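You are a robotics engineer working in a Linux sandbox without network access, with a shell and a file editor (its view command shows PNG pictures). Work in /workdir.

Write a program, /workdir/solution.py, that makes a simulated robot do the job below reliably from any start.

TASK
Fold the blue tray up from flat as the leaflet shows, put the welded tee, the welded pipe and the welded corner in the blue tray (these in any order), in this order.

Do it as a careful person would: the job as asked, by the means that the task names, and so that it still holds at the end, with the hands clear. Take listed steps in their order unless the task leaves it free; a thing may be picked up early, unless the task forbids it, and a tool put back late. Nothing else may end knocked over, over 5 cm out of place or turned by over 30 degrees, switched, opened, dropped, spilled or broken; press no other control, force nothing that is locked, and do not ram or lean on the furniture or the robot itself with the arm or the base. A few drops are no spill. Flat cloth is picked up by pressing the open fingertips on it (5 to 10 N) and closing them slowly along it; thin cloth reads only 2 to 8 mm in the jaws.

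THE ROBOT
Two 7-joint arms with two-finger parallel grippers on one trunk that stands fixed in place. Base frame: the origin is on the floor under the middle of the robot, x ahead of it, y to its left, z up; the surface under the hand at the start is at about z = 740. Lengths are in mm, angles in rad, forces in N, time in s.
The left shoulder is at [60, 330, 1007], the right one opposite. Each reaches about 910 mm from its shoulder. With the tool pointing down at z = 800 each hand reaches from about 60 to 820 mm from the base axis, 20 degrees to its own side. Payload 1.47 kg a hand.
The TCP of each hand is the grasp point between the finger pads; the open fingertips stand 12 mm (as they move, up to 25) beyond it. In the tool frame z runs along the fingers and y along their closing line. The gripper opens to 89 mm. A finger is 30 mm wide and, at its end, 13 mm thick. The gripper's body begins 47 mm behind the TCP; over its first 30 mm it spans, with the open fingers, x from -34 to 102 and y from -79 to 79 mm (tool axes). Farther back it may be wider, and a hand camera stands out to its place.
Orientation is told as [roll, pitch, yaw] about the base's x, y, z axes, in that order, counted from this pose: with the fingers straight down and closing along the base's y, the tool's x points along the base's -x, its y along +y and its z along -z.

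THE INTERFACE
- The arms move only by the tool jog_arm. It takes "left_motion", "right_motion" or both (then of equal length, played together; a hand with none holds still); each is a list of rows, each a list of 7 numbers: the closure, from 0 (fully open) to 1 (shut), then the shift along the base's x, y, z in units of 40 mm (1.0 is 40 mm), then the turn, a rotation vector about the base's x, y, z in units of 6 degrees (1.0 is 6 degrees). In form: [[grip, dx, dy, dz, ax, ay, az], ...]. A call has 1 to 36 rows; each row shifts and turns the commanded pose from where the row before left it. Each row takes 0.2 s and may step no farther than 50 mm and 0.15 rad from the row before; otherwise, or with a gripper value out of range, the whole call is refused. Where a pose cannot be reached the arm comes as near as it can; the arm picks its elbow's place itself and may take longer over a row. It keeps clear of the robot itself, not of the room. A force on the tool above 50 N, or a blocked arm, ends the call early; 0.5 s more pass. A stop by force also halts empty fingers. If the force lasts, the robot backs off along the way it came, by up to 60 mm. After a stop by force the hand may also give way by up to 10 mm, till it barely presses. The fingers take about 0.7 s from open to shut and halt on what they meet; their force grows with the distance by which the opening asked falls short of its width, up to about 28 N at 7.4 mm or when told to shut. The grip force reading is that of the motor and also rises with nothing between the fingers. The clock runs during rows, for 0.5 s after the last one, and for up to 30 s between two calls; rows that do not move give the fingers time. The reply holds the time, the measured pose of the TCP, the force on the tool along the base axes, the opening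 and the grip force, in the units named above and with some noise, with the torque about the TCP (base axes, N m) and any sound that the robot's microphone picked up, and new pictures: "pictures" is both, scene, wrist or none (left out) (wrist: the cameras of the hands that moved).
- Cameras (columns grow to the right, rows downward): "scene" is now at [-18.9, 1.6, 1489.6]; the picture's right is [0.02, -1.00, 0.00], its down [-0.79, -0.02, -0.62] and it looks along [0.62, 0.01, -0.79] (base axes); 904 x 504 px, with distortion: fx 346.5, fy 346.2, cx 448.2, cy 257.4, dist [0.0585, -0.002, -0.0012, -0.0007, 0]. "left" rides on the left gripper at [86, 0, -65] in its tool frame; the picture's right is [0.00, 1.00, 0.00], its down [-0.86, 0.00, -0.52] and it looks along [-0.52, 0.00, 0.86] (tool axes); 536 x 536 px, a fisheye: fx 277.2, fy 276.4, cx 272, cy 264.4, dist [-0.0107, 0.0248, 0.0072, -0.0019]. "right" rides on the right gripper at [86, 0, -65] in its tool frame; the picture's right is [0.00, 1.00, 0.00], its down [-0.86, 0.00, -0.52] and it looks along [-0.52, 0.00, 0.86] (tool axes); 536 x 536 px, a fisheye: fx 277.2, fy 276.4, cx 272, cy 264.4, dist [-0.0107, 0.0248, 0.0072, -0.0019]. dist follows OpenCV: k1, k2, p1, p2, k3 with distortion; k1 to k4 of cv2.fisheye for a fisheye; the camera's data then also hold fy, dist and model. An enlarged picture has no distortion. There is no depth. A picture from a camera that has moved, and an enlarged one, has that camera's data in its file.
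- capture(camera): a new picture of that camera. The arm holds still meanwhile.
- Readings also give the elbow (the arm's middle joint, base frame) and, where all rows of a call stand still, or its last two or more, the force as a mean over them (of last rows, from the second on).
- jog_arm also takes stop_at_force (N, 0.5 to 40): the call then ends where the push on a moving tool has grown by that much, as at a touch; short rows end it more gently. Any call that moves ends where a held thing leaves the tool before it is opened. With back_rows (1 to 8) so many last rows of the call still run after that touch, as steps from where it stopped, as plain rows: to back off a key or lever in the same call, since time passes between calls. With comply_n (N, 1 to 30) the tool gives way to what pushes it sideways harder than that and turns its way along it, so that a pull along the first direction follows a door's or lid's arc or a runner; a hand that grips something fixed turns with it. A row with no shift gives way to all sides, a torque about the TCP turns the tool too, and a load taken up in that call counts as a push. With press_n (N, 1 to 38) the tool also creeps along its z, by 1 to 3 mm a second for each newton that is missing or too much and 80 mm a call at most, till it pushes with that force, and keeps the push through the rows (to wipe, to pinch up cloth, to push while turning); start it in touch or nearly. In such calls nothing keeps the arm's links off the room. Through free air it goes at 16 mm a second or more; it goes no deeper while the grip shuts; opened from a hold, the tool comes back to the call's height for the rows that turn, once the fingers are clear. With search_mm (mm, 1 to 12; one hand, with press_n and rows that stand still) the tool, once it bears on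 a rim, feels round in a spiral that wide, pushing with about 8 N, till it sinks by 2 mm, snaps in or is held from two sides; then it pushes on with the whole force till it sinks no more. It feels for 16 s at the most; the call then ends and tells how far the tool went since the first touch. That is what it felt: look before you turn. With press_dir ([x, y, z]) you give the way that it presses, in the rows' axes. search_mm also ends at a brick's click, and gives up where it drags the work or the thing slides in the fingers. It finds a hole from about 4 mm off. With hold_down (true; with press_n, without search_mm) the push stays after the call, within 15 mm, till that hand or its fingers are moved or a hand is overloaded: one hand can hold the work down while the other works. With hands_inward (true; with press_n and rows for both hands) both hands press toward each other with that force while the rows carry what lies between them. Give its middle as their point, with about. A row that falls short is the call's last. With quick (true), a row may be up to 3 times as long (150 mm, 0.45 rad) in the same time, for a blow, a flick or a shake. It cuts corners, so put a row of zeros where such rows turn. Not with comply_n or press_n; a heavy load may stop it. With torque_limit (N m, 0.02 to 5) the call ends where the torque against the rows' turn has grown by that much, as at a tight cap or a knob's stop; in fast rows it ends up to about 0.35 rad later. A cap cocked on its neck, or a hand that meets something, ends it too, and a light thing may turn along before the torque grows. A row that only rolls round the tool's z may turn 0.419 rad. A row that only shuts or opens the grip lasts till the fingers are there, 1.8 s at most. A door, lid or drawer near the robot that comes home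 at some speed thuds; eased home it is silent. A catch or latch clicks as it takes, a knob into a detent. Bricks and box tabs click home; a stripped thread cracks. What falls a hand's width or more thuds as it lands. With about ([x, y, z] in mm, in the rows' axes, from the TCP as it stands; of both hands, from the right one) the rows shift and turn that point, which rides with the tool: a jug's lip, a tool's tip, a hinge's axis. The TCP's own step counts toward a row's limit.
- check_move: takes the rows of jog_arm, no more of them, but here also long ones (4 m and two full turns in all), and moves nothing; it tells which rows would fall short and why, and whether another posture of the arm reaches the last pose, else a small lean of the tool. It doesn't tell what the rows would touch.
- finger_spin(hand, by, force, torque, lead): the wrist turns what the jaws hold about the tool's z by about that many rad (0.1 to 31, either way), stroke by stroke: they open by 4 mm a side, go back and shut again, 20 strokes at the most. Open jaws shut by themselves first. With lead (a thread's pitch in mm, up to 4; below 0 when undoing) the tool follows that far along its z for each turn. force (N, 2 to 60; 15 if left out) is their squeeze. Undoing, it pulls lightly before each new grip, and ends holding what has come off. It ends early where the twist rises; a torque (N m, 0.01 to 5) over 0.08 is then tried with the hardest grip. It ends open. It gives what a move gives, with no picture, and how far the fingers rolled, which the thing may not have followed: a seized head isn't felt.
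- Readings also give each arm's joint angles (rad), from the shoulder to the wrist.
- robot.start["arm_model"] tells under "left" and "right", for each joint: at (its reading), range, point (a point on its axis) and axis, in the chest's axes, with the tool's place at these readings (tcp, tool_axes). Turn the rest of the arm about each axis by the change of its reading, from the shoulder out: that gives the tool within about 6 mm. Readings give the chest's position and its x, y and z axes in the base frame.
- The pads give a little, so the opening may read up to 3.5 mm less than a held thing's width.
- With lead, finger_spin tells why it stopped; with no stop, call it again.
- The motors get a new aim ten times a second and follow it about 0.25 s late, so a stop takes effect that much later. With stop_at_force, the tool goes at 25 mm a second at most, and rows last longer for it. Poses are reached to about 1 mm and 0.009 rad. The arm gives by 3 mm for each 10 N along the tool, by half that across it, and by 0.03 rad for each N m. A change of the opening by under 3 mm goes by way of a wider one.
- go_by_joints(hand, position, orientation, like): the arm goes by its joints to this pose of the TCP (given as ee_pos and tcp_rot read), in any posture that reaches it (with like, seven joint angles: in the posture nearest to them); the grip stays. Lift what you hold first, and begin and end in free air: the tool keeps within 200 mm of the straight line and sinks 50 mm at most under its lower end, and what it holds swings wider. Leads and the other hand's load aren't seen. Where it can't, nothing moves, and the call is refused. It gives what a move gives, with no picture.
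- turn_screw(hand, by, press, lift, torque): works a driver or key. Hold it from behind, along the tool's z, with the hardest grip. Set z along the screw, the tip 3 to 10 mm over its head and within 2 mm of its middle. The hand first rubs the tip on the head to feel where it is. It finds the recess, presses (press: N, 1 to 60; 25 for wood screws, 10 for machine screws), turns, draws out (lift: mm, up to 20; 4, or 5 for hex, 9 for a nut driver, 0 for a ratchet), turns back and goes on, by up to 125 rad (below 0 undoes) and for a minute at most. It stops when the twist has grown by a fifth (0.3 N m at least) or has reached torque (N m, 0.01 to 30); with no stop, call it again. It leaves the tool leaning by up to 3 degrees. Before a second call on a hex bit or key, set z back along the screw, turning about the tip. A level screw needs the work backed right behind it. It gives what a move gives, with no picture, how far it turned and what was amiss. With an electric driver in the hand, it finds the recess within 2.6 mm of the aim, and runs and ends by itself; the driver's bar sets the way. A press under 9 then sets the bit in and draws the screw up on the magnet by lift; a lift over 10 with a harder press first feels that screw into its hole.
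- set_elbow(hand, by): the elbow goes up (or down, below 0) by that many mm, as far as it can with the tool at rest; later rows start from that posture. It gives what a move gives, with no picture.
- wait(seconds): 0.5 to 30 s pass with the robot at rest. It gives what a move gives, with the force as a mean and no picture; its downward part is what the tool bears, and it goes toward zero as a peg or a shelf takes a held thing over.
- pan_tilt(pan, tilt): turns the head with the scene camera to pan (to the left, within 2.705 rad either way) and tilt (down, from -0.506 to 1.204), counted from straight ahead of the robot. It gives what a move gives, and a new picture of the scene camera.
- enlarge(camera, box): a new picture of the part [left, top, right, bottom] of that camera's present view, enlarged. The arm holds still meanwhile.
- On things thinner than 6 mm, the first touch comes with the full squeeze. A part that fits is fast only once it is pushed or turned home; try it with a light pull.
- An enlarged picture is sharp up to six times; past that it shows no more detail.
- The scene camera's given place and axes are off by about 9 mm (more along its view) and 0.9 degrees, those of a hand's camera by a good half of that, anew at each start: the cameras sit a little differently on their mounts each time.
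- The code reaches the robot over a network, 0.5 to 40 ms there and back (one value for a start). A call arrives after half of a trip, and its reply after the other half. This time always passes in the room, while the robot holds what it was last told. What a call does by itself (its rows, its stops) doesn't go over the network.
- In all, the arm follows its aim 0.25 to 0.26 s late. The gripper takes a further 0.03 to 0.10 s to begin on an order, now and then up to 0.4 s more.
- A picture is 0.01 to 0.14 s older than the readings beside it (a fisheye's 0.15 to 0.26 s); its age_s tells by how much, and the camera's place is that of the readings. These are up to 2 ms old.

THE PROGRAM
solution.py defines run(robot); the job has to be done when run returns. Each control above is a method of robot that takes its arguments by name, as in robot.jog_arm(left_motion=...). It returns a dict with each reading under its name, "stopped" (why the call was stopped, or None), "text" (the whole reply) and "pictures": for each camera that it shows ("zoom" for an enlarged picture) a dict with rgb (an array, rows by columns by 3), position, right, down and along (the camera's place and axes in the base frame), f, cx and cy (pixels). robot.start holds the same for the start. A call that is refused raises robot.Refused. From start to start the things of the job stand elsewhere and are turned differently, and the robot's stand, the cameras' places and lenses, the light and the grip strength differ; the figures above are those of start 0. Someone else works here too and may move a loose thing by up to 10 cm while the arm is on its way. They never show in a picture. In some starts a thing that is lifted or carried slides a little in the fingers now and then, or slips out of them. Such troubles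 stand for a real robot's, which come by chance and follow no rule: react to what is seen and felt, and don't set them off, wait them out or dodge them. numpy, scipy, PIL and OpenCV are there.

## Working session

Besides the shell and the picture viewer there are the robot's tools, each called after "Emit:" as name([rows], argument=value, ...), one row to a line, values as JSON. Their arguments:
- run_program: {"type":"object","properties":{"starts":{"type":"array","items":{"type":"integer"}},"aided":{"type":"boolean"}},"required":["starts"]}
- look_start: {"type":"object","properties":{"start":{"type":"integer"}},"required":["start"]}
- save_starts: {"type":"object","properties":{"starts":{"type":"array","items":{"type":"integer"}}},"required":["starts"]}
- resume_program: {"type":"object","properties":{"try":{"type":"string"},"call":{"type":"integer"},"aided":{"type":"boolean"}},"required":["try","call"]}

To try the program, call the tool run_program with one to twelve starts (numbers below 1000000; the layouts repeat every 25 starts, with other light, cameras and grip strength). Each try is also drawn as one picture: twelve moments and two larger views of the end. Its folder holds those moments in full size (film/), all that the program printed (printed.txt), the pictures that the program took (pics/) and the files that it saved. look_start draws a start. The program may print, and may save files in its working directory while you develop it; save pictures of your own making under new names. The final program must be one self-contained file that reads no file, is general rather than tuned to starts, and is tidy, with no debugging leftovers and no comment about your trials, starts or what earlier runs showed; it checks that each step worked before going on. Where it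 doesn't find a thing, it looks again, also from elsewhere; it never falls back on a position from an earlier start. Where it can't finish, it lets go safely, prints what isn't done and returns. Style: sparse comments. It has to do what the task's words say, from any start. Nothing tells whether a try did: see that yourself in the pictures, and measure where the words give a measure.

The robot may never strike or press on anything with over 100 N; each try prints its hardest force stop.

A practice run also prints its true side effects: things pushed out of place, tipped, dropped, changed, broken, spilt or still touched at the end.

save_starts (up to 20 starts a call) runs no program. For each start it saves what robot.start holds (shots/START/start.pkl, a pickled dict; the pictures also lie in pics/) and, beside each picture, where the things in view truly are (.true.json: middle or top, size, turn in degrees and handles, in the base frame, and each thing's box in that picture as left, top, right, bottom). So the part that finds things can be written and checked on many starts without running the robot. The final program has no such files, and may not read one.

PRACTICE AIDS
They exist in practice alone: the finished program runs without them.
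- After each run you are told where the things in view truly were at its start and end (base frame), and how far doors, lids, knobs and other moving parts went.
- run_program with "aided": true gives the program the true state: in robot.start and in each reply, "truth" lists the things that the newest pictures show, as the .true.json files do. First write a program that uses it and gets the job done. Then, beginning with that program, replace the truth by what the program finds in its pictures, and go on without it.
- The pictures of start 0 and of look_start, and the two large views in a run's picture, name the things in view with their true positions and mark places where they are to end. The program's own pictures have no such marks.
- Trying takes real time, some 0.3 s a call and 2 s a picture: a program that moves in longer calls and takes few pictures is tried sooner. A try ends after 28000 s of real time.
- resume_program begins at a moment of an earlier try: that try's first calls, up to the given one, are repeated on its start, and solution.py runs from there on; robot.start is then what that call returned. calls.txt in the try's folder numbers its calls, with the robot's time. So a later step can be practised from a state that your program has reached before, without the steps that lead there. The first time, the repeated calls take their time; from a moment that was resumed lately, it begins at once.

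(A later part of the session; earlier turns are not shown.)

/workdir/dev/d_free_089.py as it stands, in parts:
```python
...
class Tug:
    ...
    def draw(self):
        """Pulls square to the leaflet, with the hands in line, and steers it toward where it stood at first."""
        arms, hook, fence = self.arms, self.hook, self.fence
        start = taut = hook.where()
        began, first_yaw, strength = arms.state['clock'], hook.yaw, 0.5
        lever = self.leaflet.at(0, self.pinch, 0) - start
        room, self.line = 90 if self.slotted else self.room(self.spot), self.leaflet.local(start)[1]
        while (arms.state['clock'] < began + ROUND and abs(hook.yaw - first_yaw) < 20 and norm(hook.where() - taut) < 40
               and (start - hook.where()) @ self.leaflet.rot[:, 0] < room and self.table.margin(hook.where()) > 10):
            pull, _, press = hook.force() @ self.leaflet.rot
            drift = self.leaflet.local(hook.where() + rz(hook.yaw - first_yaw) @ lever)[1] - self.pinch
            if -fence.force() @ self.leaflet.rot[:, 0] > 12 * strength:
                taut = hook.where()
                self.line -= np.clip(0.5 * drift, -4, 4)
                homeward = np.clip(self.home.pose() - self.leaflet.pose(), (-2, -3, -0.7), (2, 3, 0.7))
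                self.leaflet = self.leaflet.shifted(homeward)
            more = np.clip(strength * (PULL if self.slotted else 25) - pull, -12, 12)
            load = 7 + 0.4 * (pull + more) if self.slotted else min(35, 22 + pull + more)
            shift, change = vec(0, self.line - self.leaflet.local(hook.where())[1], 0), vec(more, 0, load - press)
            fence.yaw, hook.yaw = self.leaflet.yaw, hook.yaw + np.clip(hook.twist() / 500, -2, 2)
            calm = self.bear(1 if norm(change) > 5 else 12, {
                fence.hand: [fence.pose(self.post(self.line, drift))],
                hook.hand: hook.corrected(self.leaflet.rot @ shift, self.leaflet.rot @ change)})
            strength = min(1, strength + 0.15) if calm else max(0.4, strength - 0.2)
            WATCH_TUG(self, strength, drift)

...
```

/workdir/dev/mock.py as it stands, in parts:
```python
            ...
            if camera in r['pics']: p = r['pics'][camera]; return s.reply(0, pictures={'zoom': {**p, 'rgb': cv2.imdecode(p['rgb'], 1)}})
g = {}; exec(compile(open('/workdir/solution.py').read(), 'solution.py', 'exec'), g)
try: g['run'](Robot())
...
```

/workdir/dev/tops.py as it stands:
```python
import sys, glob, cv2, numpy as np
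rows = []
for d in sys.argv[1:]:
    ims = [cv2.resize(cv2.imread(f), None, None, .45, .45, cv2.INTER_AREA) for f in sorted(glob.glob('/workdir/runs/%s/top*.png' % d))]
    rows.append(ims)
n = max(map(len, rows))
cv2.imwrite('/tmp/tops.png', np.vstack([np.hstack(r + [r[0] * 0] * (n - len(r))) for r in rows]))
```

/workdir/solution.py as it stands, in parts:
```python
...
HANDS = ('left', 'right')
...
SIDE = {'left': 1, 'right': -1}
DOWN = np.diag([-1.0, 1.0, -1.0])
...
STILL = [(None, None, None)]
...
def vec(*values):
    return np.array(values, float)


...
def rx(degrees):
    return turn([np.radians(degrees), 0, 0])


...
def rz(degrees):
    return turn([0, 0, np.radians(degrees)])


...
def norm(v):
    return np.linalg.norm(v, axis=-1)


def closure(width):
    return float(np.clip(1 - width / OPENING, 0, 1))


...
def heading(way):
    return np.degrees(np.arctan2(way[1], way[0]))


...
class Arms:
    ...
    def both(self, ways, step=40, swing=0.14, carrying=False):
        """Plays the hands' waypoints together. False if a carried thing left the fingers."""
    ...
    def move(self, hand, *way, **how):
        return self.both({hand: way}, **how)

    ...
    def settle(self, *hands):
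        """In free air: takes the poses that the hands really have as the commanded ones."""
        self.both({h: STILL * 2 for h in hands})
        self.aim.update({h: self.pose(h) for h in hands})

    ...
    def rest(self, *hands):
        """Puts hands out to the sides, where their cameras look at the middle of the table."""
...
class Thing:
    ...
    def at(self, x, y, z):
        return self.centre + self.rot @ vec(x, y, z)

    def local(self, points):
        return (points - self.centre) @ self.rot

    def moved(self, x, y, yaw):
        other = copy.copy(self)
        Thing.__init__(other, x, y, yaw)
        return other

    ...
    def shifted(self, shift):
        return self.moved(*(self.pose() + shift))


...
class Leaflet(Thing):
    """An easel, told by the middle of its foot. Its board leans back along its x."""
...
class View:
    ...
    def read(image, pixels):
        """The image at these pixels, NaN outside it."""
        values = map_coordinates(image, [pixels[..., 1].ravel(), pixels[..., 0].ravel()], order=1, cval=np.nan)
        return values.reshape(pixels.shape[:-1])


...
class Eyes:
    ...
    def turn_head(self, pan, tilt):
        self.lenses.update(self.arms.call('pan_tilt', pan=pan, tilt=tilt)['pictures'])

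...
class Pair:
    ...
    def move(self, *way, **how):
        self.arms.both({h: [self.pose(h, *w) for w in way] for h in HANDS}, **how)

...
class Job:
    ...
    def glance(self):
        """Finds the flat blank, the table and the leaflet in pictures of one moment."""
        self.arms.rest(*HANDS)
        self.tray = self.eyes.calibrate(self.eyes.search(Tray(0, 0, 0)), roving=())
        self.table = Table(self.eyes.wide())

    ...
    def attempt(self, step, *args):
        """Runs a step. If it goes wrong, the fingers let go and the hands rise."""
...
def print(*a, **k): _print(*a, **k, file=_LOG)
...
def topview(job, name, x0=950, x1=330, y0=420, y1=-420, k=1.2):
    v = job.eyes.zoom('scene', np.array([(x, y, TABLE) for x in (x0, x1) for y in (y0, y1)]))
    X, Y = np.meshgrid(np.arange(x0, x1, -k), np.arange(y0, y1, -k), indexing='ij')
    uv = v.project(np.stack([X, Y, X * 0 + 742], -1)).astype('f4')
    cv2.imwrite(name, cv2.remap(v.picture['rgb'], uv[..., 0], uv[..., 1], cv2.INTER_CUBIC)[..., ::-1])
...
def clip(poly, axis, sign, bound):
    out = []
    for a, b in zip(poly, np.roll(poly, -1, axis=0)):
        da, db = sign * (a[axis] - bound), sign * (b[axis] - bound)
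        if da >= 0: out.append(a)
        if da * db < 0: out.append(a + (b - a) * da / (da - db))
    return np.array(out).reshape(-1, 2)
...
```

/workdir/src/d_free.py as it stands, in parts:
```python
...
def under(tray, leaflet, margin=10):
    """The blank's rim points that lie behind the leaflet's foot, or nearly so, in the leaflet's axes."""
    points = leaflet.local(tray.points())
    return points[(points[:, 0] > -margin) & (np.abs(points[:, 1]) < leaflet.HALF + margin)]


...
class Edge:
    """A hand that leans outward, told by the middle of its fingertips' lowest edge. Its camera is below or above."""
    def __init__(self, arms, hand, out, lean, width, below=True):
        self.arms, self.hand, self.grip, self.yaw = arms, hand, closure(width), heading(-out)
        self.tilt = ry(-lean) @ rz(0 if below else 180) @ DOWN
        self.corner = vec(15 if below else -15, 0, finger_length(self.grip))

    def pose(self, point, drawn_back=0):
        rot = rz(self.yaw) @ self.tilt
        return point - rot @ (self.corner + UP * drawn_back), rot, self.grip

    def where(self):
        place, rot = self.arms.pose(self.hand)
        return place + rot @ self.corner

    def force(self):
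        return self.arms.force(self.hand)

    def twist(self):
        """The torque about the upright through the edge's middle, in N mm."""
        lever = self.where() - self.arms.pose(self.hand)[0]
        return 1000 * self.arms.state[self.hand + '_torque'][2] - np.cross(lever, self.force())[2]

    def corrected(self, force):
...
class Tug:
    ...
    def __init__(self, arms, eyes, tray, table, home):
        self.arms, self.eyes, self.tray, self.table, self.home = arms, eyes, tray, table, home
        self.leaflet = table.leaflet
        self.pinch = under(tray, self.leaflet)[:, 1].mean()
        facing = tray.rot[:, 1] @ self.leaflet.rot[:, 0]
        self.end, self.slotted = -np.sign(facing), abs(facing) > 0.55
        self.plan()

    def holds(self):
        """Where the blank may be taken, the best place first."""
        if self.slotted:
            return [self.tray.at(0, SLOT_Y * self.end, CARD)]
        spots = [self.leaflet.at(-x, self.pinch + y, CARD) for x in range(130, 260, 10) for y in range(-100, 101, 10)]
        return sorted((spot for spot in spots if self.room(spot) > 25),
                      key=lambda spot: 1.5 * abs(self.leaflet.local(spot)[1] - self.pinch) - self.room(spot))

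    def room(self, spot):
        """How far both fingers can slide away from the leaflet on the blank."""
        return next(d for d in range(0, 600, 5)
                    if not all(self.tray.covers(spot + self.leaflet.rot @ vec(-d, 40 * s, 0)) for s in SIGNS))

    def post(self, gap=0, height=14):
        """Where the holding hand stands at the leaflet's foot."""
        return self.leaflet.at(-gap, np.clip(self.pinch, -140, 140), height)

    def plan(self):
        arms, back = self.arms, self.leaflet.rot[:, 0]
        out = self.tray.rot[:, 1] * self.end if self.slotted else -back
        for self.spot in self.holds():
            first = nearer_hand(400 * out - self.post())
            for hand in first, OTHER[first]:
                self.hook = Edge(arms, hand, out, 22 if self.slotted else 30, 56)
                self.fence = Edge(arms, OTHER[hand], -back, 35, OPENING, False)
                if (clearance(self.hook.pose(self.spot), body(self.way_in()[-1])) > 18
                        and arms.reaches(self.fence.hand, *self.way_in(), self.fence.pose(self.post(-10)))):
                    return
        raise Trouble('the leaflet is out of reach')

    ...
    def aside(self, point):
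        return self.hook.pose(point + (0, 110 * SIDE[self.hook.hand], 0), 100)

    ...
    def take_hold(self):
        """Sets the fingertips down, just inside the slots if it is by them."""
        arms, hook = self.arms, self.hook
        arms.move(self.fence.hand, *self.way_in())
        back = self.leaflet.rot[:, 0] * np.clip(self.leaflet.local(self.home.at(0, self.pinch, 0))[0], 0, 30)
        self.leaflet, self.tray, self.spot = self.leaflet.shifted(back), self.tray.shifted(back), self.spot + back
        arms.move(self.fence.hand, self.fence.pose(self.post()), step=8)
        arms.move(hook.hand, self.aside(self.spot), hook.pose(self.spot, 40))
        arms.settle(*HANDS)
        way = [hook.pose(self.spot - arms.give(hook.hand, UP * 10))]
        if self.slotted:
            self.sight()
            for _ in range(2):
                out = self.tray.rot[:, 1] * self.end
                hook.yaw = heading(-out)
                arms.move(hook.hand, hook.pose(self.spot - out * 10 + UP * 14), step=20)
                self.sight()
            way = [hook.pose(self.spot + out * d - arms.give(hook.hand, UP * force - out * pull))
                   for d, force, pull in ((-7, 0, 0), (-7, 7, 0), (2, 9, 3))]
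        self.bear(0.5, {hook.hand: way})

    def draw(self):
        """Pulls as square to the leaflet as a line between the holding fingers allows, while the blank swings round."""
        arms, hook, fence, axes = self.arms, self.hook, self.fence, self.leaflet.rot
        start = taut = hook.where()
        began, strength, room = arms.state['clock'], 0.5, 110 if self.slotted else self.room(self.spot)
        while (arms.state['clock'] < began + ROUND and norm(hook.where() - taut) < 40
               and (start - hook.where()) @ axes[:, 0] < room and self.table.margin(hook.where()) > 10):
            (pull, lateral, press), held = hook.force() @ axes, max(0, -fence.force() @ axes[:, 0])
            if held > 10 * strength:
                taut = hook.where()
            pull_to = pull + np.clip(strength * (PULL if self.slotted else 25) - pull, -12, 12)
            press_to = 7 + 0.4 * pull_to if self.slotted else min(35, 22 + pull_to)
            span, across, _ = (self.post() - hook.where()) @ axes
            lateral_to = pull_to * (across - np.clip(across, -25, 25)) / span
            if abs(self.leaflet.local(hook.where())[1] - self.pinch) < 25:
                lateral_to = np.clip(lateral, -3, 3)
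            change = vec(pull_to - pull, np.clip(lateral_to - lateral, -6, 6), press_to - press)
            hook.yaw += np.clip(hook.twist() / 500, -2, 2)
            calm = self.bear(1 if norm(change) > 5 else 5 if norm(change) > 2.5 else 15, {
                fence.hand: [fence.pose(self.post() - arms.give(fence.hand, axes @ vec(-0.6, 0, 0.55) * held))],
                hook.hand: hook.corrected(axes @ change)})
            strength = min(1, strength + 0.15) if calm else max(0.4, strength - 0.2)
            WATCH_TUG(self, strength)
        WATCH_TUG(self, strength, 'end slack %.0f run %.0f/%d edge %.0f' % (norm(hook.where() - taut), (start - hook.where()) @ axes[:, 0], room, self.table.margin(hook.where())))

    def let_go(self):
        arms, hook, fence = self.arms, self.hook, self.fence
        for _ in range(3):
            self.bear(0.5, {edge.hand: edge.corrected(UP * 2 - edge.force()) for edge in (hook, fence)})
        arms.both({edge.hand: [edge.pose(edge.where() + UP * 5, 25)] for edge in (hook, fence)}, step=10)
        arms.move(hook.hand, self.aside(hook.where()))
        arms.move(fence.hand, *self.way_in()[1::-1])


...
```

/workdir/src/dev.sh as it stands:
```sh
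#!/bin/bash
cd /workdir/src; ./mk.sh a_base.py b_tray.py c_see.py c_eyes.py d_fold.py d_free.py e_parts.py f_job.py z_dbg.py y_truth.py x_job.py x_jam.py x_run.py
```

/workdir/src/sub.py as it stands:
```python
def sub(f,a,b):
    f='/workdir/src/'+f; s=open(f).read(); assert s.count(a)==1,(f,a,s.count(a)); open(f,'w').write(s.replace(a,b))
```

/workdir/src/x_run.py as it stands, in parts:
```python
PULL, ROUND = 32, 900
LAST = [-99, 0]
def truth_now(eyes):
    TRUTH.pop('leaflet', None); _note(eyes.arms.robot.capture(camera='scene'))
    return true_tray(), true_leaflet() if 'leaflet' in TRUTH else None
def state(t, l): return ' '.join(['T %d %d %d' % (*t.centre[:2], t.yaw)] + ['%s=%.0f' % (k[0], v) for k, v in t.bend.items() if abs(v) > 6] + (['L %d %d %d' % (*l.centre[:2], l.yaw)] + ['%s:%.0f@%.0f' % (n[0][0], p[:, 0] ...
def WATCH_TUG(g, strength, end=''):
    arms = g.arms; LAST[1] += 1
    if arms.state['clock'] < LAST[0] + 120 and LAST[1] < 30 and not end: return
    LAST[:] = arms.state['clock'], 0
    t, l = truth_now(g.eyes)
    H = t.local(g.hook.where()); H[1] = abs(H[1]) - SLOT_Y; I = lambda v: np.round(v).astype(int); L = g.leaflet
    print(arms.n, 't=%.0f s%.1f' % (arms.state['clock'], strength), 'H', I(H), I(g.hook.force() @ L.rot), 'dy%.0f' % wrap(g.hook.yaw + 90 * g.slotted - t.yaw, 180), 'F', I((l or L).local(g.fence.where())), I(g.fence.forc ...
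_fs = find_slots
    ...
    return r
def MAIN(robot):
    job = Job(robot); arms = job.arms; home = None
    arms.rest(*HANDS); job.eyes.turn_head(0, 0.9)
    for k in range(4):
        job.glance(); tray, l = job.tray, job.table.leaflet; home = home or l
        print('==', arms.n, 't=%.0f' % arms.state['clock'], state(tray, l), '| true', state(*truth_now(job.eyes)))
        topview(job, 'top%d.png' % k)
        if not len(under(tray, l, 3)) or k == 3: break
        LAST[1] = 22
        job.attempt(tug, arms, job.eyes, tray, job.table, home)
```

Emit:
run_program(starts=[9,22,19,18], aided=true)

```text
start 9: the program ran to its end; ended at 1006 s after 379 calls; force stops 0; side effects: none; picture: runs/090_start9/film.png
truly, at the start (base frame, mm): blue tray middle [564.0, 167.0, 742.0], turned -134.0 degrees; welded tee middle [512.0, 396.0, 758.0], turned -21.0 degrees; blue tray inside top [566.0, 165.0, 744.0], turned -134.0 degrees; welded pipe middle [649.0, -130.0, 760.0], turned -80.0 degrees; welded corner middle [604.0, -58.0, 758.0], turned -148.0 degrees; blue tray left front ear middle [588.0, 332.0, 742.0], turned to -0.0 degrees (shut 90.0, open 0.0); blue tray right inner wall middle [418.0, 17.0, 742.0], turned to -0.0 degrees (shut 90.0, open 0.0); blue tray front wall middle [493.0, 236.0, 742.0], turned to 0.8 degrees (shut 90.0, open 0.0); blue tray right back ear middle [539.0, 3.0, 745.0], turned to -0.0 degrees (shut 90.0, open 0.0); blue tray right wall top middle [442.0, 42.0, 742.0], turned to -0.0 degrees (shut 90.0, open 0.0); blue tray right outer wall middle [466.0, 67.0, 742.0], turned to 0.1 degrees (shut 90.0, open 0.0); blue tray left outer wall middle [661.0, 268.0, 744.0], turned to 2.7 degrees (shut 90.0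, open 0.0); blue tray left wall top middle [685.0, 293.0, 745.0], turned to -0.6 degrees (shut 90.0, open 0.0); blue tray left inner wall middle [709.0, 318.0, 746.0], turned to -1.3 degrees (shut 90.0, open 0.0); blue tray right front ear middle [400.0, 138.0, 742.0], turned to 0.4 degrees (shut 90.0, open 0.0); blue tray back wall middle [634.0, 99.0, 745.0], turned to 2.2 degrees (shut 90.0, open 0.0)
truly, at the end (base frame, mm): blue tray middle [562.0, 156.0, 743.0], turned -158.0 degrees; welded tee middle [512.0, 396.0, 758.0], turned -21.0 degrees; blue tray inside top [564.0, 152.0, 744.0], turned -158.0 degrees; welded pipe middle [649.0, -130.0, 760.0], turned -80.0 degrees; welded corner middle [604.0, -58.0, 758.0], turned -148.0 degrees; blue tray front wall middle [525.0, 247.0, 742.0], turned to 1.3 degrees (shut 90.0, open 0.0); blue tray left front ear middle [651.0, 296.0, 742.0], turned to 0.1 degrees (shut 90.0, open 0.0); blue tray right front ear middle [401.0, 195.0, 742.0], turned to 0.1 degrees (shut 90.0, open 0.0); long apron middle [604.0, -751.0, 767.0], turned 0.0 degrees; blue tray left outer wall middle [692.0, 208.0, 743.0], turned to -0.0 degrees (shut 90.0, open 0.0); blue tray right outer wall middle [432.0, 103.0, 743.0], turned to -0.0 degrees (shut 90.0, open 0.0); long apron middle [604.0, -797.0, 767.0], turned 0.0 degrees
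truly, parts that move: blue tray left front ear turns from 90 (shut) to 0 (open) degrees: -0 at the start, -0 to 0.3 on the way, 0.1 at the end; blue tray right inner wall turns from 90 (shut) to 0 (open) degrees: -0 at the start, -0.8 to 0.4 on the way, -0.8 at the end; blue tray front wall turns from 90 (shut) to 0 (open) degrees: 0.8 at the start, 0.6 to 1.6 on the way, 1.3 at the end; blue tray right back ear turns from 90 (shut) to 0 (open) degrees: -0 at the start, -0.3 to -0 on the way, -0.2 at the end; blue tray right wall top turns from 90 (shut) to 0 (open) degrees: -0 at the start, -1.1 to 0.7 on the way, -1.1 at the end; blue tray right outer wall turns from 90 (shut) to 0 (open) degrees: 0.1 at the start, -0.2 to 0.8 on the way, -0 at the end; blue tray left outer wall turns from 90 (shut) to 0 (open) degrees: 2.7 at the start, -0.5 to 2.9 on the way, -0 at the end; blue tray left wall top turns from 90 (shut) to 0 (open) degrees: -0.6 at the start, -0.7 to 1.1 on the way, 0.8 at the end
== 360 t=996 T 563 154 -68 outer=7 inner=-23 L 784 47 2 i:25@171 | true T 562 156 -68

start 22: the program ran to its end; ended at 2586 s after 542 calls; force stops 4, the hardest at 50 N; side effects: none; picture: runs/090_start22/film.png
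truly, at the start (base frame, mm): blue tray middle [597.0, 22.0, 743.0], turned -138.0 degrees; welded tee middle [548.0, 405.0, 758.0], turned -66.0 degrees; blue tray inside top [599.0, 19.0, 745.0], turned -138.0 degrees; welded pipe middle [683.0, -272.0, 760.0], turned 153.0 degrees; welded corner middle [650.0, -200.0, 758.0], turned -83.0 degrees; blue tray left front ear middle [632.0, 184.0, 741.0], turned to 0.0 degrees (shut 90.0, open 0.0); blue tray front wall middle [531.0, 95.0, 741.0], turned to 1.6 degrees (shut 90.0, open 0.0); blue tray left outer wall middle [700.0, 116.0, 744.0], turned to 0.5 degrees (shut 90.0, open 0.0); blue tray left wall top middle [726.0, 139.0, 744.0], turned to 1.0 degrees (shut 90.0, open 0.0); blue tray left inner wall middle [752.0, 162.0, 746.0], turned to 1.0 degrees (shut 90.0, open 0.0); blue tray right front ear middle [432.0, 3.0, 742.0], turned to 0.1 degrees (shut 90.0, open 0.0); blue tray right inner wall middle [441.0, -118.0, 743.0], turned to 0.0 degrees (shut 90.0, open 0.0); blue tray left back ear middle [761.0, 41.0, 746.0], turned to 1.1 degrees (shut 90.0, open 0.0); blue tray right wall top middle [467.0, -95.0, 743.0], turned to 0.0 degrees (shut 90.0, open 0.0); blue tray back wall middle [662.0, -51.0, 746.0], turned to -1.0 degrees (shut 90.0, open 0.0); blue tray right outer wall middle [493.0, -72.0, 743.0], turned to -0.0 degrees (shut 90.0, open 0.0)
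truly, at the end (base frame, mm): blue tray middle [565.0, 49.0, 742.0], turned -165.0 degrees; welded tee middle [548.0, 405.0, 758.0], turned -66.0 degrees; blue tray inside top [566.0, 46.0, 743.0], turned -165.0 degrees; welded pipe middle [683.0, -272.0, 760.0], turned 153.0 degrees; welded corner middle [650.0, -200.0, 758.0], turned -83.0 degrees; long apron middle [604.0, -651.0, 767.0], turned 0.0 degrees; long apron middle [604.0, -697.0, 767.0], turned 0.0 degrees; long rib middle [604.0, -743.0, 767.0], turned 0.0 degrees; blue tray front wall middle [540.0, 144.0, 742.0], turned to 0.4 degrees (shut 90.0, open 0.0); long rib middle [604.0, -789.0, 767.0], turned 0.0 degrees; blue tray right front ear middle [410.0, 108.0, 742.0], turned to 0.2 degrees (shut 90.0, open 0.0); blue tray left front ear middle [670.0, 178.0, 742.0], turned to 0.2 degrees (shut 90.0, open 0.0)
truly, parts that move: blue tray left front ear turns from 90 (shut) to 0 (open) degrees: 0 at the start, 0 to 0.6 on the way, 0.2 at the end; blue tray front wall turns from 90 (shut) to 0 (open) degrees: 1.6 at the start, 0.4 to 1.6 on the way, 0.4 at the end; blue tray left outer wall turns from 90 (shut) to 0 (open) degrees: 0.5 at the start, -0.6 to 1.9 on the way, -0 at the end; blue tray left wall top turns from 90 (shut) to 0 (open) degrees: 1 at the start, -0.3 to 1.5 on the way, 0.5 at the end; blue tray left inner wall turns from 90 (shut) to 0 (open) degrees: 1 at the start, -0.1 to 3.2 on the way, 2.7 at the end; blue tray right front ear turns from 90 (shut) to 0 (open) degrees: 0.1 at the start, 0 to 1 on the way, 0.2 at the end; blue tray right inner wall turns from 90 (shut) to 0 (open) degrees: 0 at the start, -0.4 to 0.1 on the way, -0.1 at the end; blue tray left back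 ear turns from 90 (shut) to 0 (open) degrees: 1.1 at the start, -1.3 to 1.9 on the way, -0.1 at the end
== 512 t=2576 T 569 53 -74 inner=-16 L 823 -71 11 i:17@170 | true T 565 49 -75

start 19: the program ran to its end; ended at 912 s after 339 calls; force stops 0; side effects: none; picture: runs/090_start19/film.png
truly, at the start (base frame, mm): blue tray middle [666.0, -18.0, 742.0], turned 92.0 degrees; welded tee middle [434.0, 114.0, 758.0], turned 158.0 degrees; blue tray inside top [662.0, -18.0, 744.0], turned 92.0 degrees; welded pipe middle [454.0, -385.0, 760.0], turned -40.0 degrees; welded corner middle [608.0, -392.0, 758.0], turned -89.0 degrees; blue tray left back ear middle [573.0, -155.0, 742.0], turned to 0.0 degrees (shut 90.0, open 0.0); blue tray left inner wall middle [672.0, -227.0, 742.0], turned to -0.0 degrees (shut 90.0, open 0.0); blue tray left wall top middle [671.0, -192.0, 742.0], turned to -0.0 degrees (shut 90.0, open 0.0); blue tray left outer wall middle [670.0, -158.0, 742.0], turned to -0.0 degrees (shut 90.0, open 0.0); blue tray right back ear middle [565.0, 114.0, 742.0], turned to -0.0 degrees (shut 90.0, open 0.0); blue tray back wall middle [567.0, -21.0, 742.0], turned to 0.0 degrees (shut 90.0, open 0.0); blue tray left front ear middle [766.0, -149.0, 743.0], turned to -0.0 degrees (shut 90.0, open 0.0); blue tray right outer wall middle [661.0, 122.0, 742.0], turned to -0.0 degrees (shut 90.0, open 0.0); blue tray right wall top middle [660.0, 157.0, 742.0], turned to -0.0 degrees (shut 90.0, open 0.0)
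truly, at the end (base frame, mm): blue tray middle [661.0, -8.0, 744.0], turned 83.0 degrees; welded tee middle [434.0, 114.0, 758.0], turned 158.0 degrees; blue tray inside top [657.0, -7.0, 745.0], turned 83.0 degrees; welded pipe middle [454.0, -385.0, 760.0], turned -40.0 degrees; welded corner middle [608.0, -392.0, 758.0], turned -89.0 degrees; blue tray left inner wall middle [636.0, -215.0, 742.0], turned to -0.0 degrees (shut 90.0, open 0.0); long apron middle [604.0, -751.0, 767.0], turned 0.0 degrees; blue tray left wall top middle [640.0, -181.0, 742.0], turned to -0.0 degrees (shut 90.0, open 0.0); blue tray left back ear middle [549.0, -130.0, 742.0], turned to 1.1 degrees (shut 90.0, open 0.0); blue tray right back ear middle [581.0, 138.0, 746.0], turned to 0.4 degrees (shut 90.0, open 0.0); blue tray right inner wall middle [685.0, 200.0, 748.0], turned to -0.1 degrees (shut 90.0, open 0.0); long apron middle [604.0, -797.0, 767.0], turned 0.0 degrees
truly, parts that move: blue tray left back ear turns from 90 (shut) to 0 (open) degrees: 0 at the start, 0 to 1.1 on the way, 1.1 at the end; blue tray left inner wall turns from 90 (shut) to 0 (open) degrees: -0 at the start, -0 to -0 on the way, -0 at the end; blue tray left wall top turns from 90 (shut) to 0 (open) degrees: -0 at the start, -0 to -0 on the way, -0 at the end; blue tray left outer wall turns from 90 (shut) to 0 (open) degrees: -0 at the start, -0 to 1.2 on the way, 1.2 at the end; blue tray right back ear turns from 90 (shut) to 0 (open) degrees: -0 at the start, -0 to 0.4 on the way, 0.4 at the end; blue tray back wall turns from 90 (shut) to 0 (open) degrees: 0 at the start, -0.1 to 0.8 on the way, -0.1 at the end; blue tray left front ear turns from 90 (shut) to 0 (open) degrees: -0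 at the start, -0 to 1.1 on the way, 1.1 at the end; blue tray right outer wall turns from 90 (shut) to 0 (open) degrees: -0 at the start, -0 to 0.1 on the way, 0 at the end
== 322 t=902 T 657 -15 -6 L 834 -101 24 w:40@161 e:55@199 | true T 661 -8 -7

start 18: the program ran to its end; ended at 2040 s after 511 calls; force stops 1, the hardest at 50 N; side effects: none; picture: runs/090_start18/film.png
truly, at the start (base frame, mm): blue tray middle [551.0, 49.0, 742.0], turned -149.0 degrees; welded tee middle [564.0, 349.0, 758.0], turned -109.0 degrees; blue tray inside top [554.0, 45.0, 744.0], turned -149.0 degrees; welded pipe middle [452.0, -275.0, 760.0], turned 109.0 degrees; welded corner middle [572.0, -144.0, 758.0], turned 118.0 degrees; blue tray front wall middle [501.0, 133.0, 742.0], turned to 0.6 degrees (shut 90.0, open 0.0); blue tray right back ear middle [486.0, -104.0, 742.0], turned to -0.0 degrees (shut 90.0, open 0.0); blue tray right front ear middle [386.0, 62.0, 742.0], turned to 0.0 degrees (shut 90.0, open 0.0); blue tray right outer wall middle [431.0, -23.0, 742.0], turned to -0.0 degrees (shut 90.0, open 0.0); blue tray left front ear middle [617.0, 201.0, 742.0], turned to 0.1 degrees (shut 90.0, open 0.0); blue tray back wall middle [602.0, -35.0, 742.0], turned to -1.4 degrees (shut 90.0, open 0.0); blue tray right wall top middle [402.0, -41.0, 742.0], turned to -0.0 degrees (shut 90.0, open 0.0); leaflet middle [820.0, -110.0, 873.0], turned -82.0 degrees; blue tray right inner wall middle [372.0, -59.0, 742.0], turned to -0.0 degrees (shut 90.0, open 0.0); blue tray left outer wall middle [671.0, 121.0, 743.0], turned to 1.6 degrees (shut 90.0, open 0.0); blue tray left wall top middle [701.0, 139.0, 744.0], turned to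 -0.0 degrees (shut 90.0, open 0.0)
truly, at the end (base frame, mm): blue tray middle [485.0, 158.0, 741.0], turned -148.0 degrees; welded tee middle [551.0, 374.0, 758.0], turned -136.0 degrees; blue tray inside top [487.0, 155.0, 743.0], turned -148.0 degrees; welded pipe middle [452.0, -275.0, 760.0], turned 109.0 degrees; welded corner middle [572.0, -144.0, 758.0], turned 118.0 degrees; blue tray left front ear middle [549.0, 311.0, 742.0], turned to 0.3 degrees (shut 90.0, open 0.0); blue tray front wall middle [433.0, 242.0, 742.0], turned to 0.4 degrees (shut 90.0, open 0.0); blue tray left outer wall middle [604.0, 232.0, 742.0], turned to 0.0 degrees (shut 90.0, open 0.0); blue tray left wall top middle [633.0, 250.0, 742.0], turned to -0.0 degrees (shut 90.0, open 0.0); blue tray left inner wall middle [663.0, 268.0, 742.0], turned to 0.2 degrees (shut 90.0, open 0.0); blue tray right front ear middle [319.0, 170.0, 742.0], turned to 0.3 degrees (shut 90.0, open 0.0); long apron middle [604.0, -801.0, 767.0], turned 0.0 degrees
truly, parts that move: blue tray front wall turns from 90 (shut) to 0 (open) degrees: 0.6 at the start, 0 to 0.6 on the way, 0.4 at the end; blue tray right back ear turns from 90 (shut) to 0 (open) degrees: -0 at the start, -0 to 0.6 on the way, 0.6 at the end; blue tray right front ear turns from 90 (shut) to 0 (open) degrees: 0 at the start, 0 to 0.4 on the way, 0.3 at the end; blue tray right outer wall turns from 90 (shut) to 0 (open) degrees: -0 at the start, -0 to 0.7 on the way, 0 at the end; blue tray left front ear turns from 90 (shut) to 0 (open) degrees: 0.1 at the start, 0 to 0.4 on the way, 0.3 at the end; blue tray back wall turns from 90 (shut) to 0 (open) degrees: -1.4 at the start, -1.5 to 4 on the way, 0.3 at the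 end; blue tray right wall top turns from 90 (shut) to 0 (open) degrees: -0 at the start, -0.1 to 0.9 on the way, -0 at the end; blue tray right inner wall turns from 90 (shut) to 0 (open) degrees: -0 at the start, -0.1 to 0.1 on the way, -0 at the end
== 483 t=2031 T 485 159 -58 L 799 -86 20 | true T 485 158 -58
```

```bash
cd /workdir; for s in 9 22 19 18; do echo "--- $s"; cut -c1-190 runs/090_start$s/log.txt | grep -v '>> ' | awk '/^==|end|STOP/ || NR%2==0' | sed 's/ s1.0//; s/^[0-9]* //'; done; python3 dev/tops.py 090_start9 090_start22 090_start19 090_start18
```

```text
--- 9
== 11 t=16 T 562 163 -44 ear=-17 L 750 97 5 e:15@94 i:38@192 | true T 564 167 -44
t=44 s0.7 H [0 2 1] [10  6 10] dy0 F [ -2 137  16] [-6 -2  4] e-5 T 576 167 -45 
t=82 H [-68  67 -23] [ 4  3 11] dy5 F [ -1 137  14] [-7  1  7] e-37 T 578 164 -45 end slack 42 run 96/110 edge 43
== 74 t=103 T 582 160 -44 ear=-21 L 760 95 1 e:18@93 i:35@193 | true T 584 164 -43
t=277 H [-8  2  1] [29 12 21] dy1 F [ -8 124  15] [-26 -12  15] e-15 T 585 149 -47 
t=528 H [-8  3  2] [31 13 20] dy1 F [ -8 122  15] [-29 -11  17] e-10 T 565 132 -55 
t=707 H [-36  51 -21] [ 2 -2 20] dy1 F [  0 140  13] [-2  1  3] e-34 T 563 131 -56 end slack 48 run 114/110 edge 49
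== 247 t=730 T 568 145 -56 L 770 71 0 i:31@164 | true T 569 148 -56
t=776 H [9 7 1] [29  6 22] dy9 F [ -6 132  11] [-22  -7   9] e2 T 572 153 -62 
t=972 H [-11  80   1] [16 -1 24] dy42 F [-11 153  11] [-24  -9   9] e-11 T 559 152 -68 L 784 47 4 i:28@171 end slack 8 run 111/110 edge 19
 > 353 right hand out of reach, approached as far as the arm can: row 7 (row 7: joint 2, 7 at its end (1 is at the shoulder); short by 25.0 mm and 0.0 rad)
== 360 t=996 T 563 154 -68 outer=7 inner=-23 L 784 47 2 i:25@171 | true T 562 156 -68
--- 22
== 11 t=15 T 588 38 -49 L 783 -12 7 e:13@67 i:45@175 | true T 591 28 -50
t=42 s0.7 H [-2  2  2] [12  5 12] dy2 F [ -3 131  14] [-11   1   5] e10 T 597 35 -53 
t=297 H [-7  3  1] [30  8 20] dy0 F [ -9 121  12] [-26  -9  12] e-2 T 571 22 -59 
t=546 H [-6  2  1] [31  8 19] dy1 F [-10 121  12] [-26 -11  12] e-3 T 560 22 -61 
STOP STOP STOP STOP 160 t=633 H [-38  52   0] [2 2 9] dy-1 F [  0 133  15] [-4  0  2] e-39 T 574 25 -60 end slack 43 run 91/110 edge 57
== 181 t=655 T 575 35 -59 L 796 -39 6 i:30@157 | true T 575 25 -60
t=840 H [-6  2  1] [32  6 19] dy1 F [-11 130   9] [-28  -7   7] e8 T 576 28 -66 
t=1091 H [-7  2  1] [30  6 20] dy1 F [-12 130   9] [-30  -6   9] e3 T 570 30 -67 
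t=1348 H [-8  3  1] [31  5 21] dy0 F [-12 130   9] [-31  -6  10] e1 T 568 32 -68 
t=1592 H [-7  2  1] [32  4 20] dy1 F [-13 130  10] [-32  -6  11] e4 T 565 34 -69 end slack 0 run 36/110 edge 98
== 349 t=1616 T 565 41 -68 inner=-13 L 807 -60 8 i:22@170 | true T 563 34 -69
t=1684 H [-2  2  1] [31  0 22] dy1 F [ -8 136  11] [-28  -1  14] e8 T 576 44 -72 
t=1935 H [-2  3  1] [30  0 21] dy1 F [ -9 135  11] [-29  -2  12] e10 T 570 46 -74 
t=2198 H [-4  2  1] [32 -1 20] dy1 F [ -8 135  11] [-32  -2  14] e12 T 567 48 -74 
t=2438 H [-3  3  1] [32  0 21] dy1 F [-10 135  11] [-32  -1  13] e12 T 566 49 -75 
t=2552 H [-3  2  1] [32  1 20] dy1 F [ -9 135  11] [-35  -1  16] e12 T 565 50 -75 end slack 0 run 19/110 edge 95
== 512 t=2576 T 569 53 -74 inner=-16 L 823 -71 11 i:17@170 | true T 565 49 -75
--- 19
== 11 t=12 T 659 -18 1 L 789 -79 15 w:41@113 e:45@192 | true T 665 -17 2
t=40 s0.7 H [ -96 -100    2] [ 5 -1 20] dy14 F [-11 116  15] [-2  1  2] e10 T 670 -15 1 L 800 -78 15 w:42@114 e:46@192 
t=273 H [-122  -99    0] [25  0 41] dy33 F [-12 126  13] [-9  1  6] e30 T 662 -16 -1 L 807 -84 18 w:40@134 e:47@194 end slack 6 run 32/30 edge 171
== 109 t=297 T 658 -19 0 L 806 -89 18 w:39@138 e:47@196 | true T 662 -16 -1
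t=367 H [-93 -95   2] [22 -2 37] dy21 F [-11 137  14] [-10   0   5] e23 T 667 -12 -2 L 815 -84 19 w:43@138 e:51@195 
t=562 H [-113  -90    1] [21 -4 35] dy39 F [-11 143  12] [-17  -2   7] e23 T 661 -14 -3 L 821 -88 22 w:41@148 e:52@196 end slack 1 run 31/30 edge 178
== 211 t=587 T 659 -16 -3 L 823 -95 21 w:39@152 e:50@198 | true T 663 -10 -4
t=644 H [-89 -86   1] [23 -4 37] dy28 F [-13 132  14] [-8  0  3] e18 T 668 -7 -5 L 830 -85 22 w:42@149 e:54@196 
t=878 H [-113  -75    0] [24  1 41] dy53 F [-12 140  12] [-19   2  12] e24 T 662 -7 -7 L 835 -90 24 w:41@156 e:56@197 end slack 3 run 37/35 edge 178
== 322 t=902 T 657 -15 -6 L 834 -101 24 w:40@161 e:55@199 | true T 661 -8 -7
--- 18
== 10 t=8 T 549 54 -59 ear=-38 L 722 -116 7 e:35@160 o:34@201 s:39@207 i:48@208 | true T 551 49 -59
t=36 s0.7 H [-1  2  2] [18  4  9] dy0 F [ -6 138  15] [-16   1   9] e16 T 556 49 -60 
t=301 H [-7  2  0] [32  1 20] dy1 F [ -8 136  13] [-31  -2  17] e20 T 553 46 -62 
t=547 H [-7  6  0] [29 -1 20] dy7 F [ -9 136  12] [-30   0  18] e2 T 552 48 -62 
t=698 H [-56  82   0] [15 -5 23] dy24 F [-11 150  12] [-16   0   8] e-17 T 559 57 -61 L 725 -127 5 w:0@123 e:48@170 o:36@204 s:33@210 end slack 7 run 91/110 edge 6
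 > 153 right hand out of reach, approached as far as the arm can: row 7 (row 7: joint 2, 7 at its end (1 is at the shoulder); short by 8.0 mm and 0.017 rad)
== 160 t=721 T 560 69 -63 L 722 -120 4 e:49@169 o:37@204 s:37@209 | true T 562 65 -63
t=924 H [-6  3  0] [30 -1 20] dy1 F [ -9 136  13] [-30  -1  13] e20 T 562 71 -63 
t=1165 H [-9  2  0] [31 -1 19] dy0 F [-10 136  10] [-30  -1  13] e18 T 556 73 -61 
t=1411 H [-9  2  0] [31 -1 19] dy1 F [ 23 146  13] [-29  -2  13] e27 T 507 96 -54 L 726 -130 18 w:2@194 e:37@206 
t=1660 H [-9  3 -1] [32  0 20] dy1 F [ 20 146  14] [-33  -1  17] e33 T 502 101 -53 L 739 -128 22 w:2@206 e:12@209 
t=1660 H [-9  3 -1] [32  0 20] dy1 F [ 20 146  14] [-33  -1  17] e33 T 502 101 -53 L 739 -128 22 w:2@206 e:12@209 end slack 1 run 63/110 edge 47
== 347 t=1685 T 529 115 -50 L 763 -105 20 e:14@208 | true T 529 113 -50
t=1876 H [-10   2   0] [ 37 -13  16] dy1 F [ -6 150  17] [-35   9  28] e29 T 537 129 -55 L 777 -105 23 w:1@208 e:9@209 
STOP 456 t=1998 H [ 2 -4  2] [ 4 -4 16] dy1 F [-33 138  15] [0 0 1] e7 T 507 153 -59 L 797 -89 20 
t=2006 H [-8  2  0] [ 5 -4 15] dy-0 F [-33 138  15] [0 0 0] e6 T 485 157 -58 L 797 -89 20 end slack 47 run 49/110 edge 25
== 483 t=2031 T 485 159 -58 L 799 -86 20 | true T 485 158 -58
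```

View /tmp/tops.png

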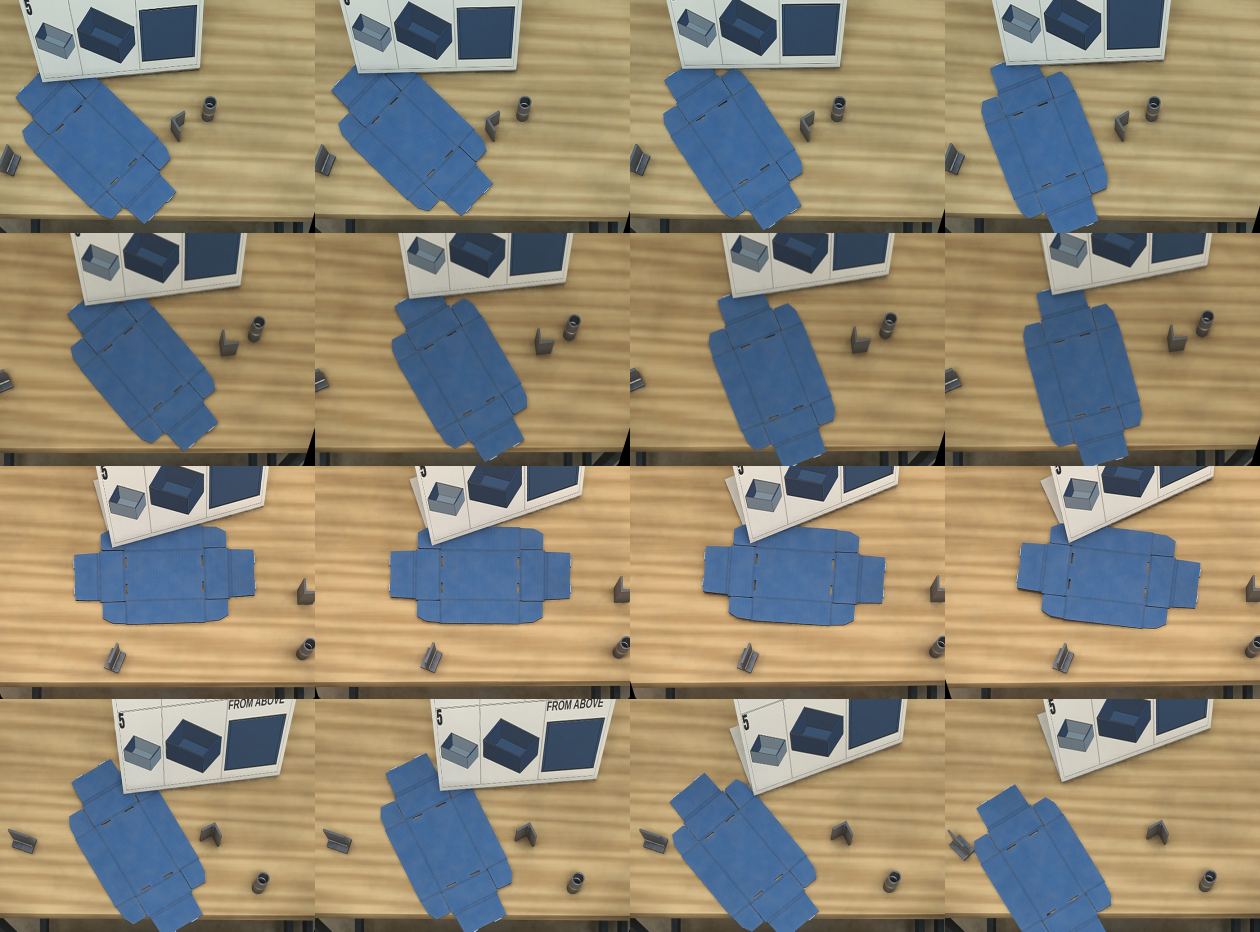

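```bash
cd /workdir/src; cp d_free.py ../dev/d_free_090.py; PYTHONPATH=/workdir/src python3 - <<'E'
from sub import sub
f = 'd_free.py'
sub(f, "self.arms, self.hand, self.grip, self.yaw = arms, hand, closure(width), heading(-out)", "self.arms, self.hand, self.grip, self.yaw, self.roll = arms, hand, closure(width), heading(-out), 0")
sub(f, "rot = rz(self.yaw) @ self.tilt", "rot = rz(self.yaw) @ rx(self.roll) @ self.tilt")
sub(f, '''    def twist(self):
        """The torque about the upright through the edge's middle, in N mm."""
        lever = self.where() - self.arms.pose(self.hand)[0]
        return 1000 * self.arms.state[self.hand + '_torque'][2] - np.cross(lever, self.force())[2]
''', '''    def torque(self):
        """About the edge's middle, in N m and in level axes that turn with the hand."""
        lever = (self.where() - self.arms.pose(self.hand)[0]) / 1000
        return (self.arms.state[self.hand + '_torque'] - np.cross(lever, self.force())) @ rz(self.yaw)
''')
sub(f, "        self.pinch = under(tray, self.leaflet)[:, 1].mean()\n", "        depths, places, _ = under(tray, self.leaflet).T\n        self.pinch = np.average(places, weights=(depths + 10) ** 2)\n")
sub(f, "np.clip(self.pinch, -140, 140)", "np.clip(self.pinch, -148, 148)")
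sub(f, "[0], 0, 30)", "[0], -15, 30)")
sub(f, "out, 22 if self.slotted else 30, 56)", "out, 22 if self.slotted else 30, 58)")
sub(f, "began, strength, room = arms.state['clock'], 0.5, 110 if self.slotted else self.room(self.spot)", "began, first_yaw, strength = arms.state['clock'], hook.yaw, 0.5\n        room = 80 if self.slotted else self.room(self.spot) + 6")
sub(f, "and norm(hook.where() - taut) < 40\n", "and norm(hook.where() - taut) < 40 and abs(hook.yaw - first_yaw) < 16\n")
sub(f, '''            pull_to = pull + np.clip(strength * (PULL if self.slotted else 25) - pull, -12, 12)
            press_to = 7 + 0.4 * pull_to if self.slotted else min(35, 22 + pull_to)
''', '''            pull_to = pull + np.clip(strength * (PULL if self.slotted else 29) - pull, -12, 8)
            press_to = 11 + 0.4 * pull_to if self.slotted else min(34, 22 + pull_to)
''')
sub(f, "            hook.yaw += np.clip(hook.twist() / 500, -2, 2)\n", "            roll, _, twist = np.clip(1.7 * hook.torque(), -1.5, 1.5)\n            hook.yaw, hook.roll = hook.yaw + twist * self.slotted, np.clip(hook.roll + roll, -4, 4)\n")
sub(f, "1.5 * abs(self.leaflet.local(spot)[1] - self.pinch)", "3 * abs(self.leaflet.local(spot)[1] - self.pinch)")
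sub(f, "self.room(spot) > 25", "self.room(spot) > 15")
sub(f, "        arms.move(hook.hand, self.aside(hook.where()))\n", "        hook.yaw = self.leaflet.yaw + np.clip(hook.yaw - self.leaflet.yaw, -45, 45)\n        arms.move(hook.hand, self.aside(hook.where() + (20, 0, 0)))\n")
open('/workdir/src/d_free.py', 'a').write('''

def misplaced(leaflet, home):
    middles = [thing.at(Leaflet.DEPTH / 2, 0, 0) for thing in (leaflet, home)]
    return norm(middles[0] - middles[1]) > 30 or abs(leaflet.yaw - home.yaw) > 12


def put_back(arms, leaflet, home):
    """Slides the leaflet, held lightly between its board's side edges."""
    edges = {hand: Edge(arms, hand, -leaflet.rot[:, 0], 45, 0, False) for hand in HANDS}

    def poses(hand, easel, *spots):
        edges[hand].yaw = easel.yaw
        return [edges[hand].pose(easel.at(x, (Leaflet.HALF + 13 + gap) * SIDE[hand], z)) for x, gap, z in spots]

    for hand, side in SIDE.items():
        arms.move(hand, (vec(540, 330 * side, 960), rz(100 * side) @ DOWN, 1), *poses(hand, leaflet, (-30, 30, 120), (20, 30, 50)))
    arms.settle(*HANDS)
    arms.both({hand: poses(hand, leaflet, (20, 25, 14), (20, -6, 14)) for hand in HANDS}, step=6)
    count = int(norm((home.pose() - leaflet.pose()) * (1, 1, 4)) / 6) + 2
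    easels = [leaflet.moved(*pose) for pose in np.linspace(leaflet.pose(), home.pose(), count)]
    arms.both({hand: [poses(hand, easel, (20, -6, 14))[0] for easel in easels] + STILL * 2 for hand in HANDS})
    arms.both({hand: poses(hand, home, (20, 15, 16)) for hand in HANDS}, step=4)
    arms.both({hand: poses(hand, home, (20, 25, 60), (-50, 30, 130)) for hand in HANDS})
''')
sub('x_run.py', "'e%.0f' % (g.fence.twist() / max(3, norm(g.fence.force())))", "'e%.0f r%.0f' % (1000 * g.fence.torque()[2] / max(3, norm(g.fence.force())), g.hook.roll)")
sub('x_run.py', "PULL, ROUND = 32, 900", "PULL, ROUND = 36, 900")
sub('x_run.py', "arms.state['clock'] < LAST[0] + 120 and LAST[1] < 30", "arms.state['clock'] < LAST[0] + 300")
sub('x_run.py', "LAST[1] = 22", "LAST[0] = arms.state['clock'] - 150")
s = open('/workdir/src/x_run.py').read()
s = s[:s.index('def MAIN')] + '''def MAIN(robot):
    job = Job(robot); arms = job.arms; home = None
    arms.rest(*HANDS); job.eyes.turn_head(0, 0.9); backs = 0
    for k in range(24):
        job.glance(); tray, l = job.tray, job.table.leaflet; home = home or l
        print('==', arms.n, 't=%.0f' % arms.state['clock'], state(tray, l), '| true', state(*truth_now(job.eyes)))
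        topview(job, 'top%02d.png' % k)
        pinched = len(under(tray, l, 3))
        if arms.state['clock'] > 4500 or k == 23: break
        if misplaced(l, home) and backs < 2 and (pinched or not len(under(tray, home))):
            print('put back'); backs += 1; job.attempt(put_back, arms, l, home); continue
        if not pinched: break
        LAST[0] = arms.state['clock'] - 150; backs = 0
        job.attempt(tug, arms, job.eyes, tray, job.table, home)
'''
open('/workdir/src/x_run.py', 'w').write(s)
E
./dev.sh; sed -i 's/    rows.append(ims)/    rows.append([ims[i] for i in sorted({0, len(ims) \/\/ 3, 2 * len(ims) \/\/ 3, len(ims) - 1})])/' ../dev/tops.py; python3 ../dev/mock.py 090_start9 500 4; cat > /tmp/t.py <<'E'
import re
s = open('/workdir/solution.py').read().replace('home = home or l', 'home = home or l.shifted((40, 20, 5))')
open('/tmp/sol_t.py', 'w').write(s)
E
python3 /tmp/t.py; sed 's#/workdir/solution.py#/tmp/sol_t.py#' ../dev/mock.py > /tmp/mock2.py; python3 /tmp/mock2.py 088_start0 60 6
```

```text
put back
>> 469 put_back
== 487 t=432 T 562 163 -44 ear=-17 L 750 97 5 e:15@94 i:38@192 | true T 564 167 -44

== 30 t=23 T 614 -26 -15 ear=-20 L 749 -85 0 w:17@107 e:21@158 | true T 618 -36 -16
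put back
>> 31 put_back
== 49 t=38 T 614 -26 -15 ear=-21 L 749 -85 0 w:17@107 e:21@157 | true T 618 -36 -16
>> 50 tug
```

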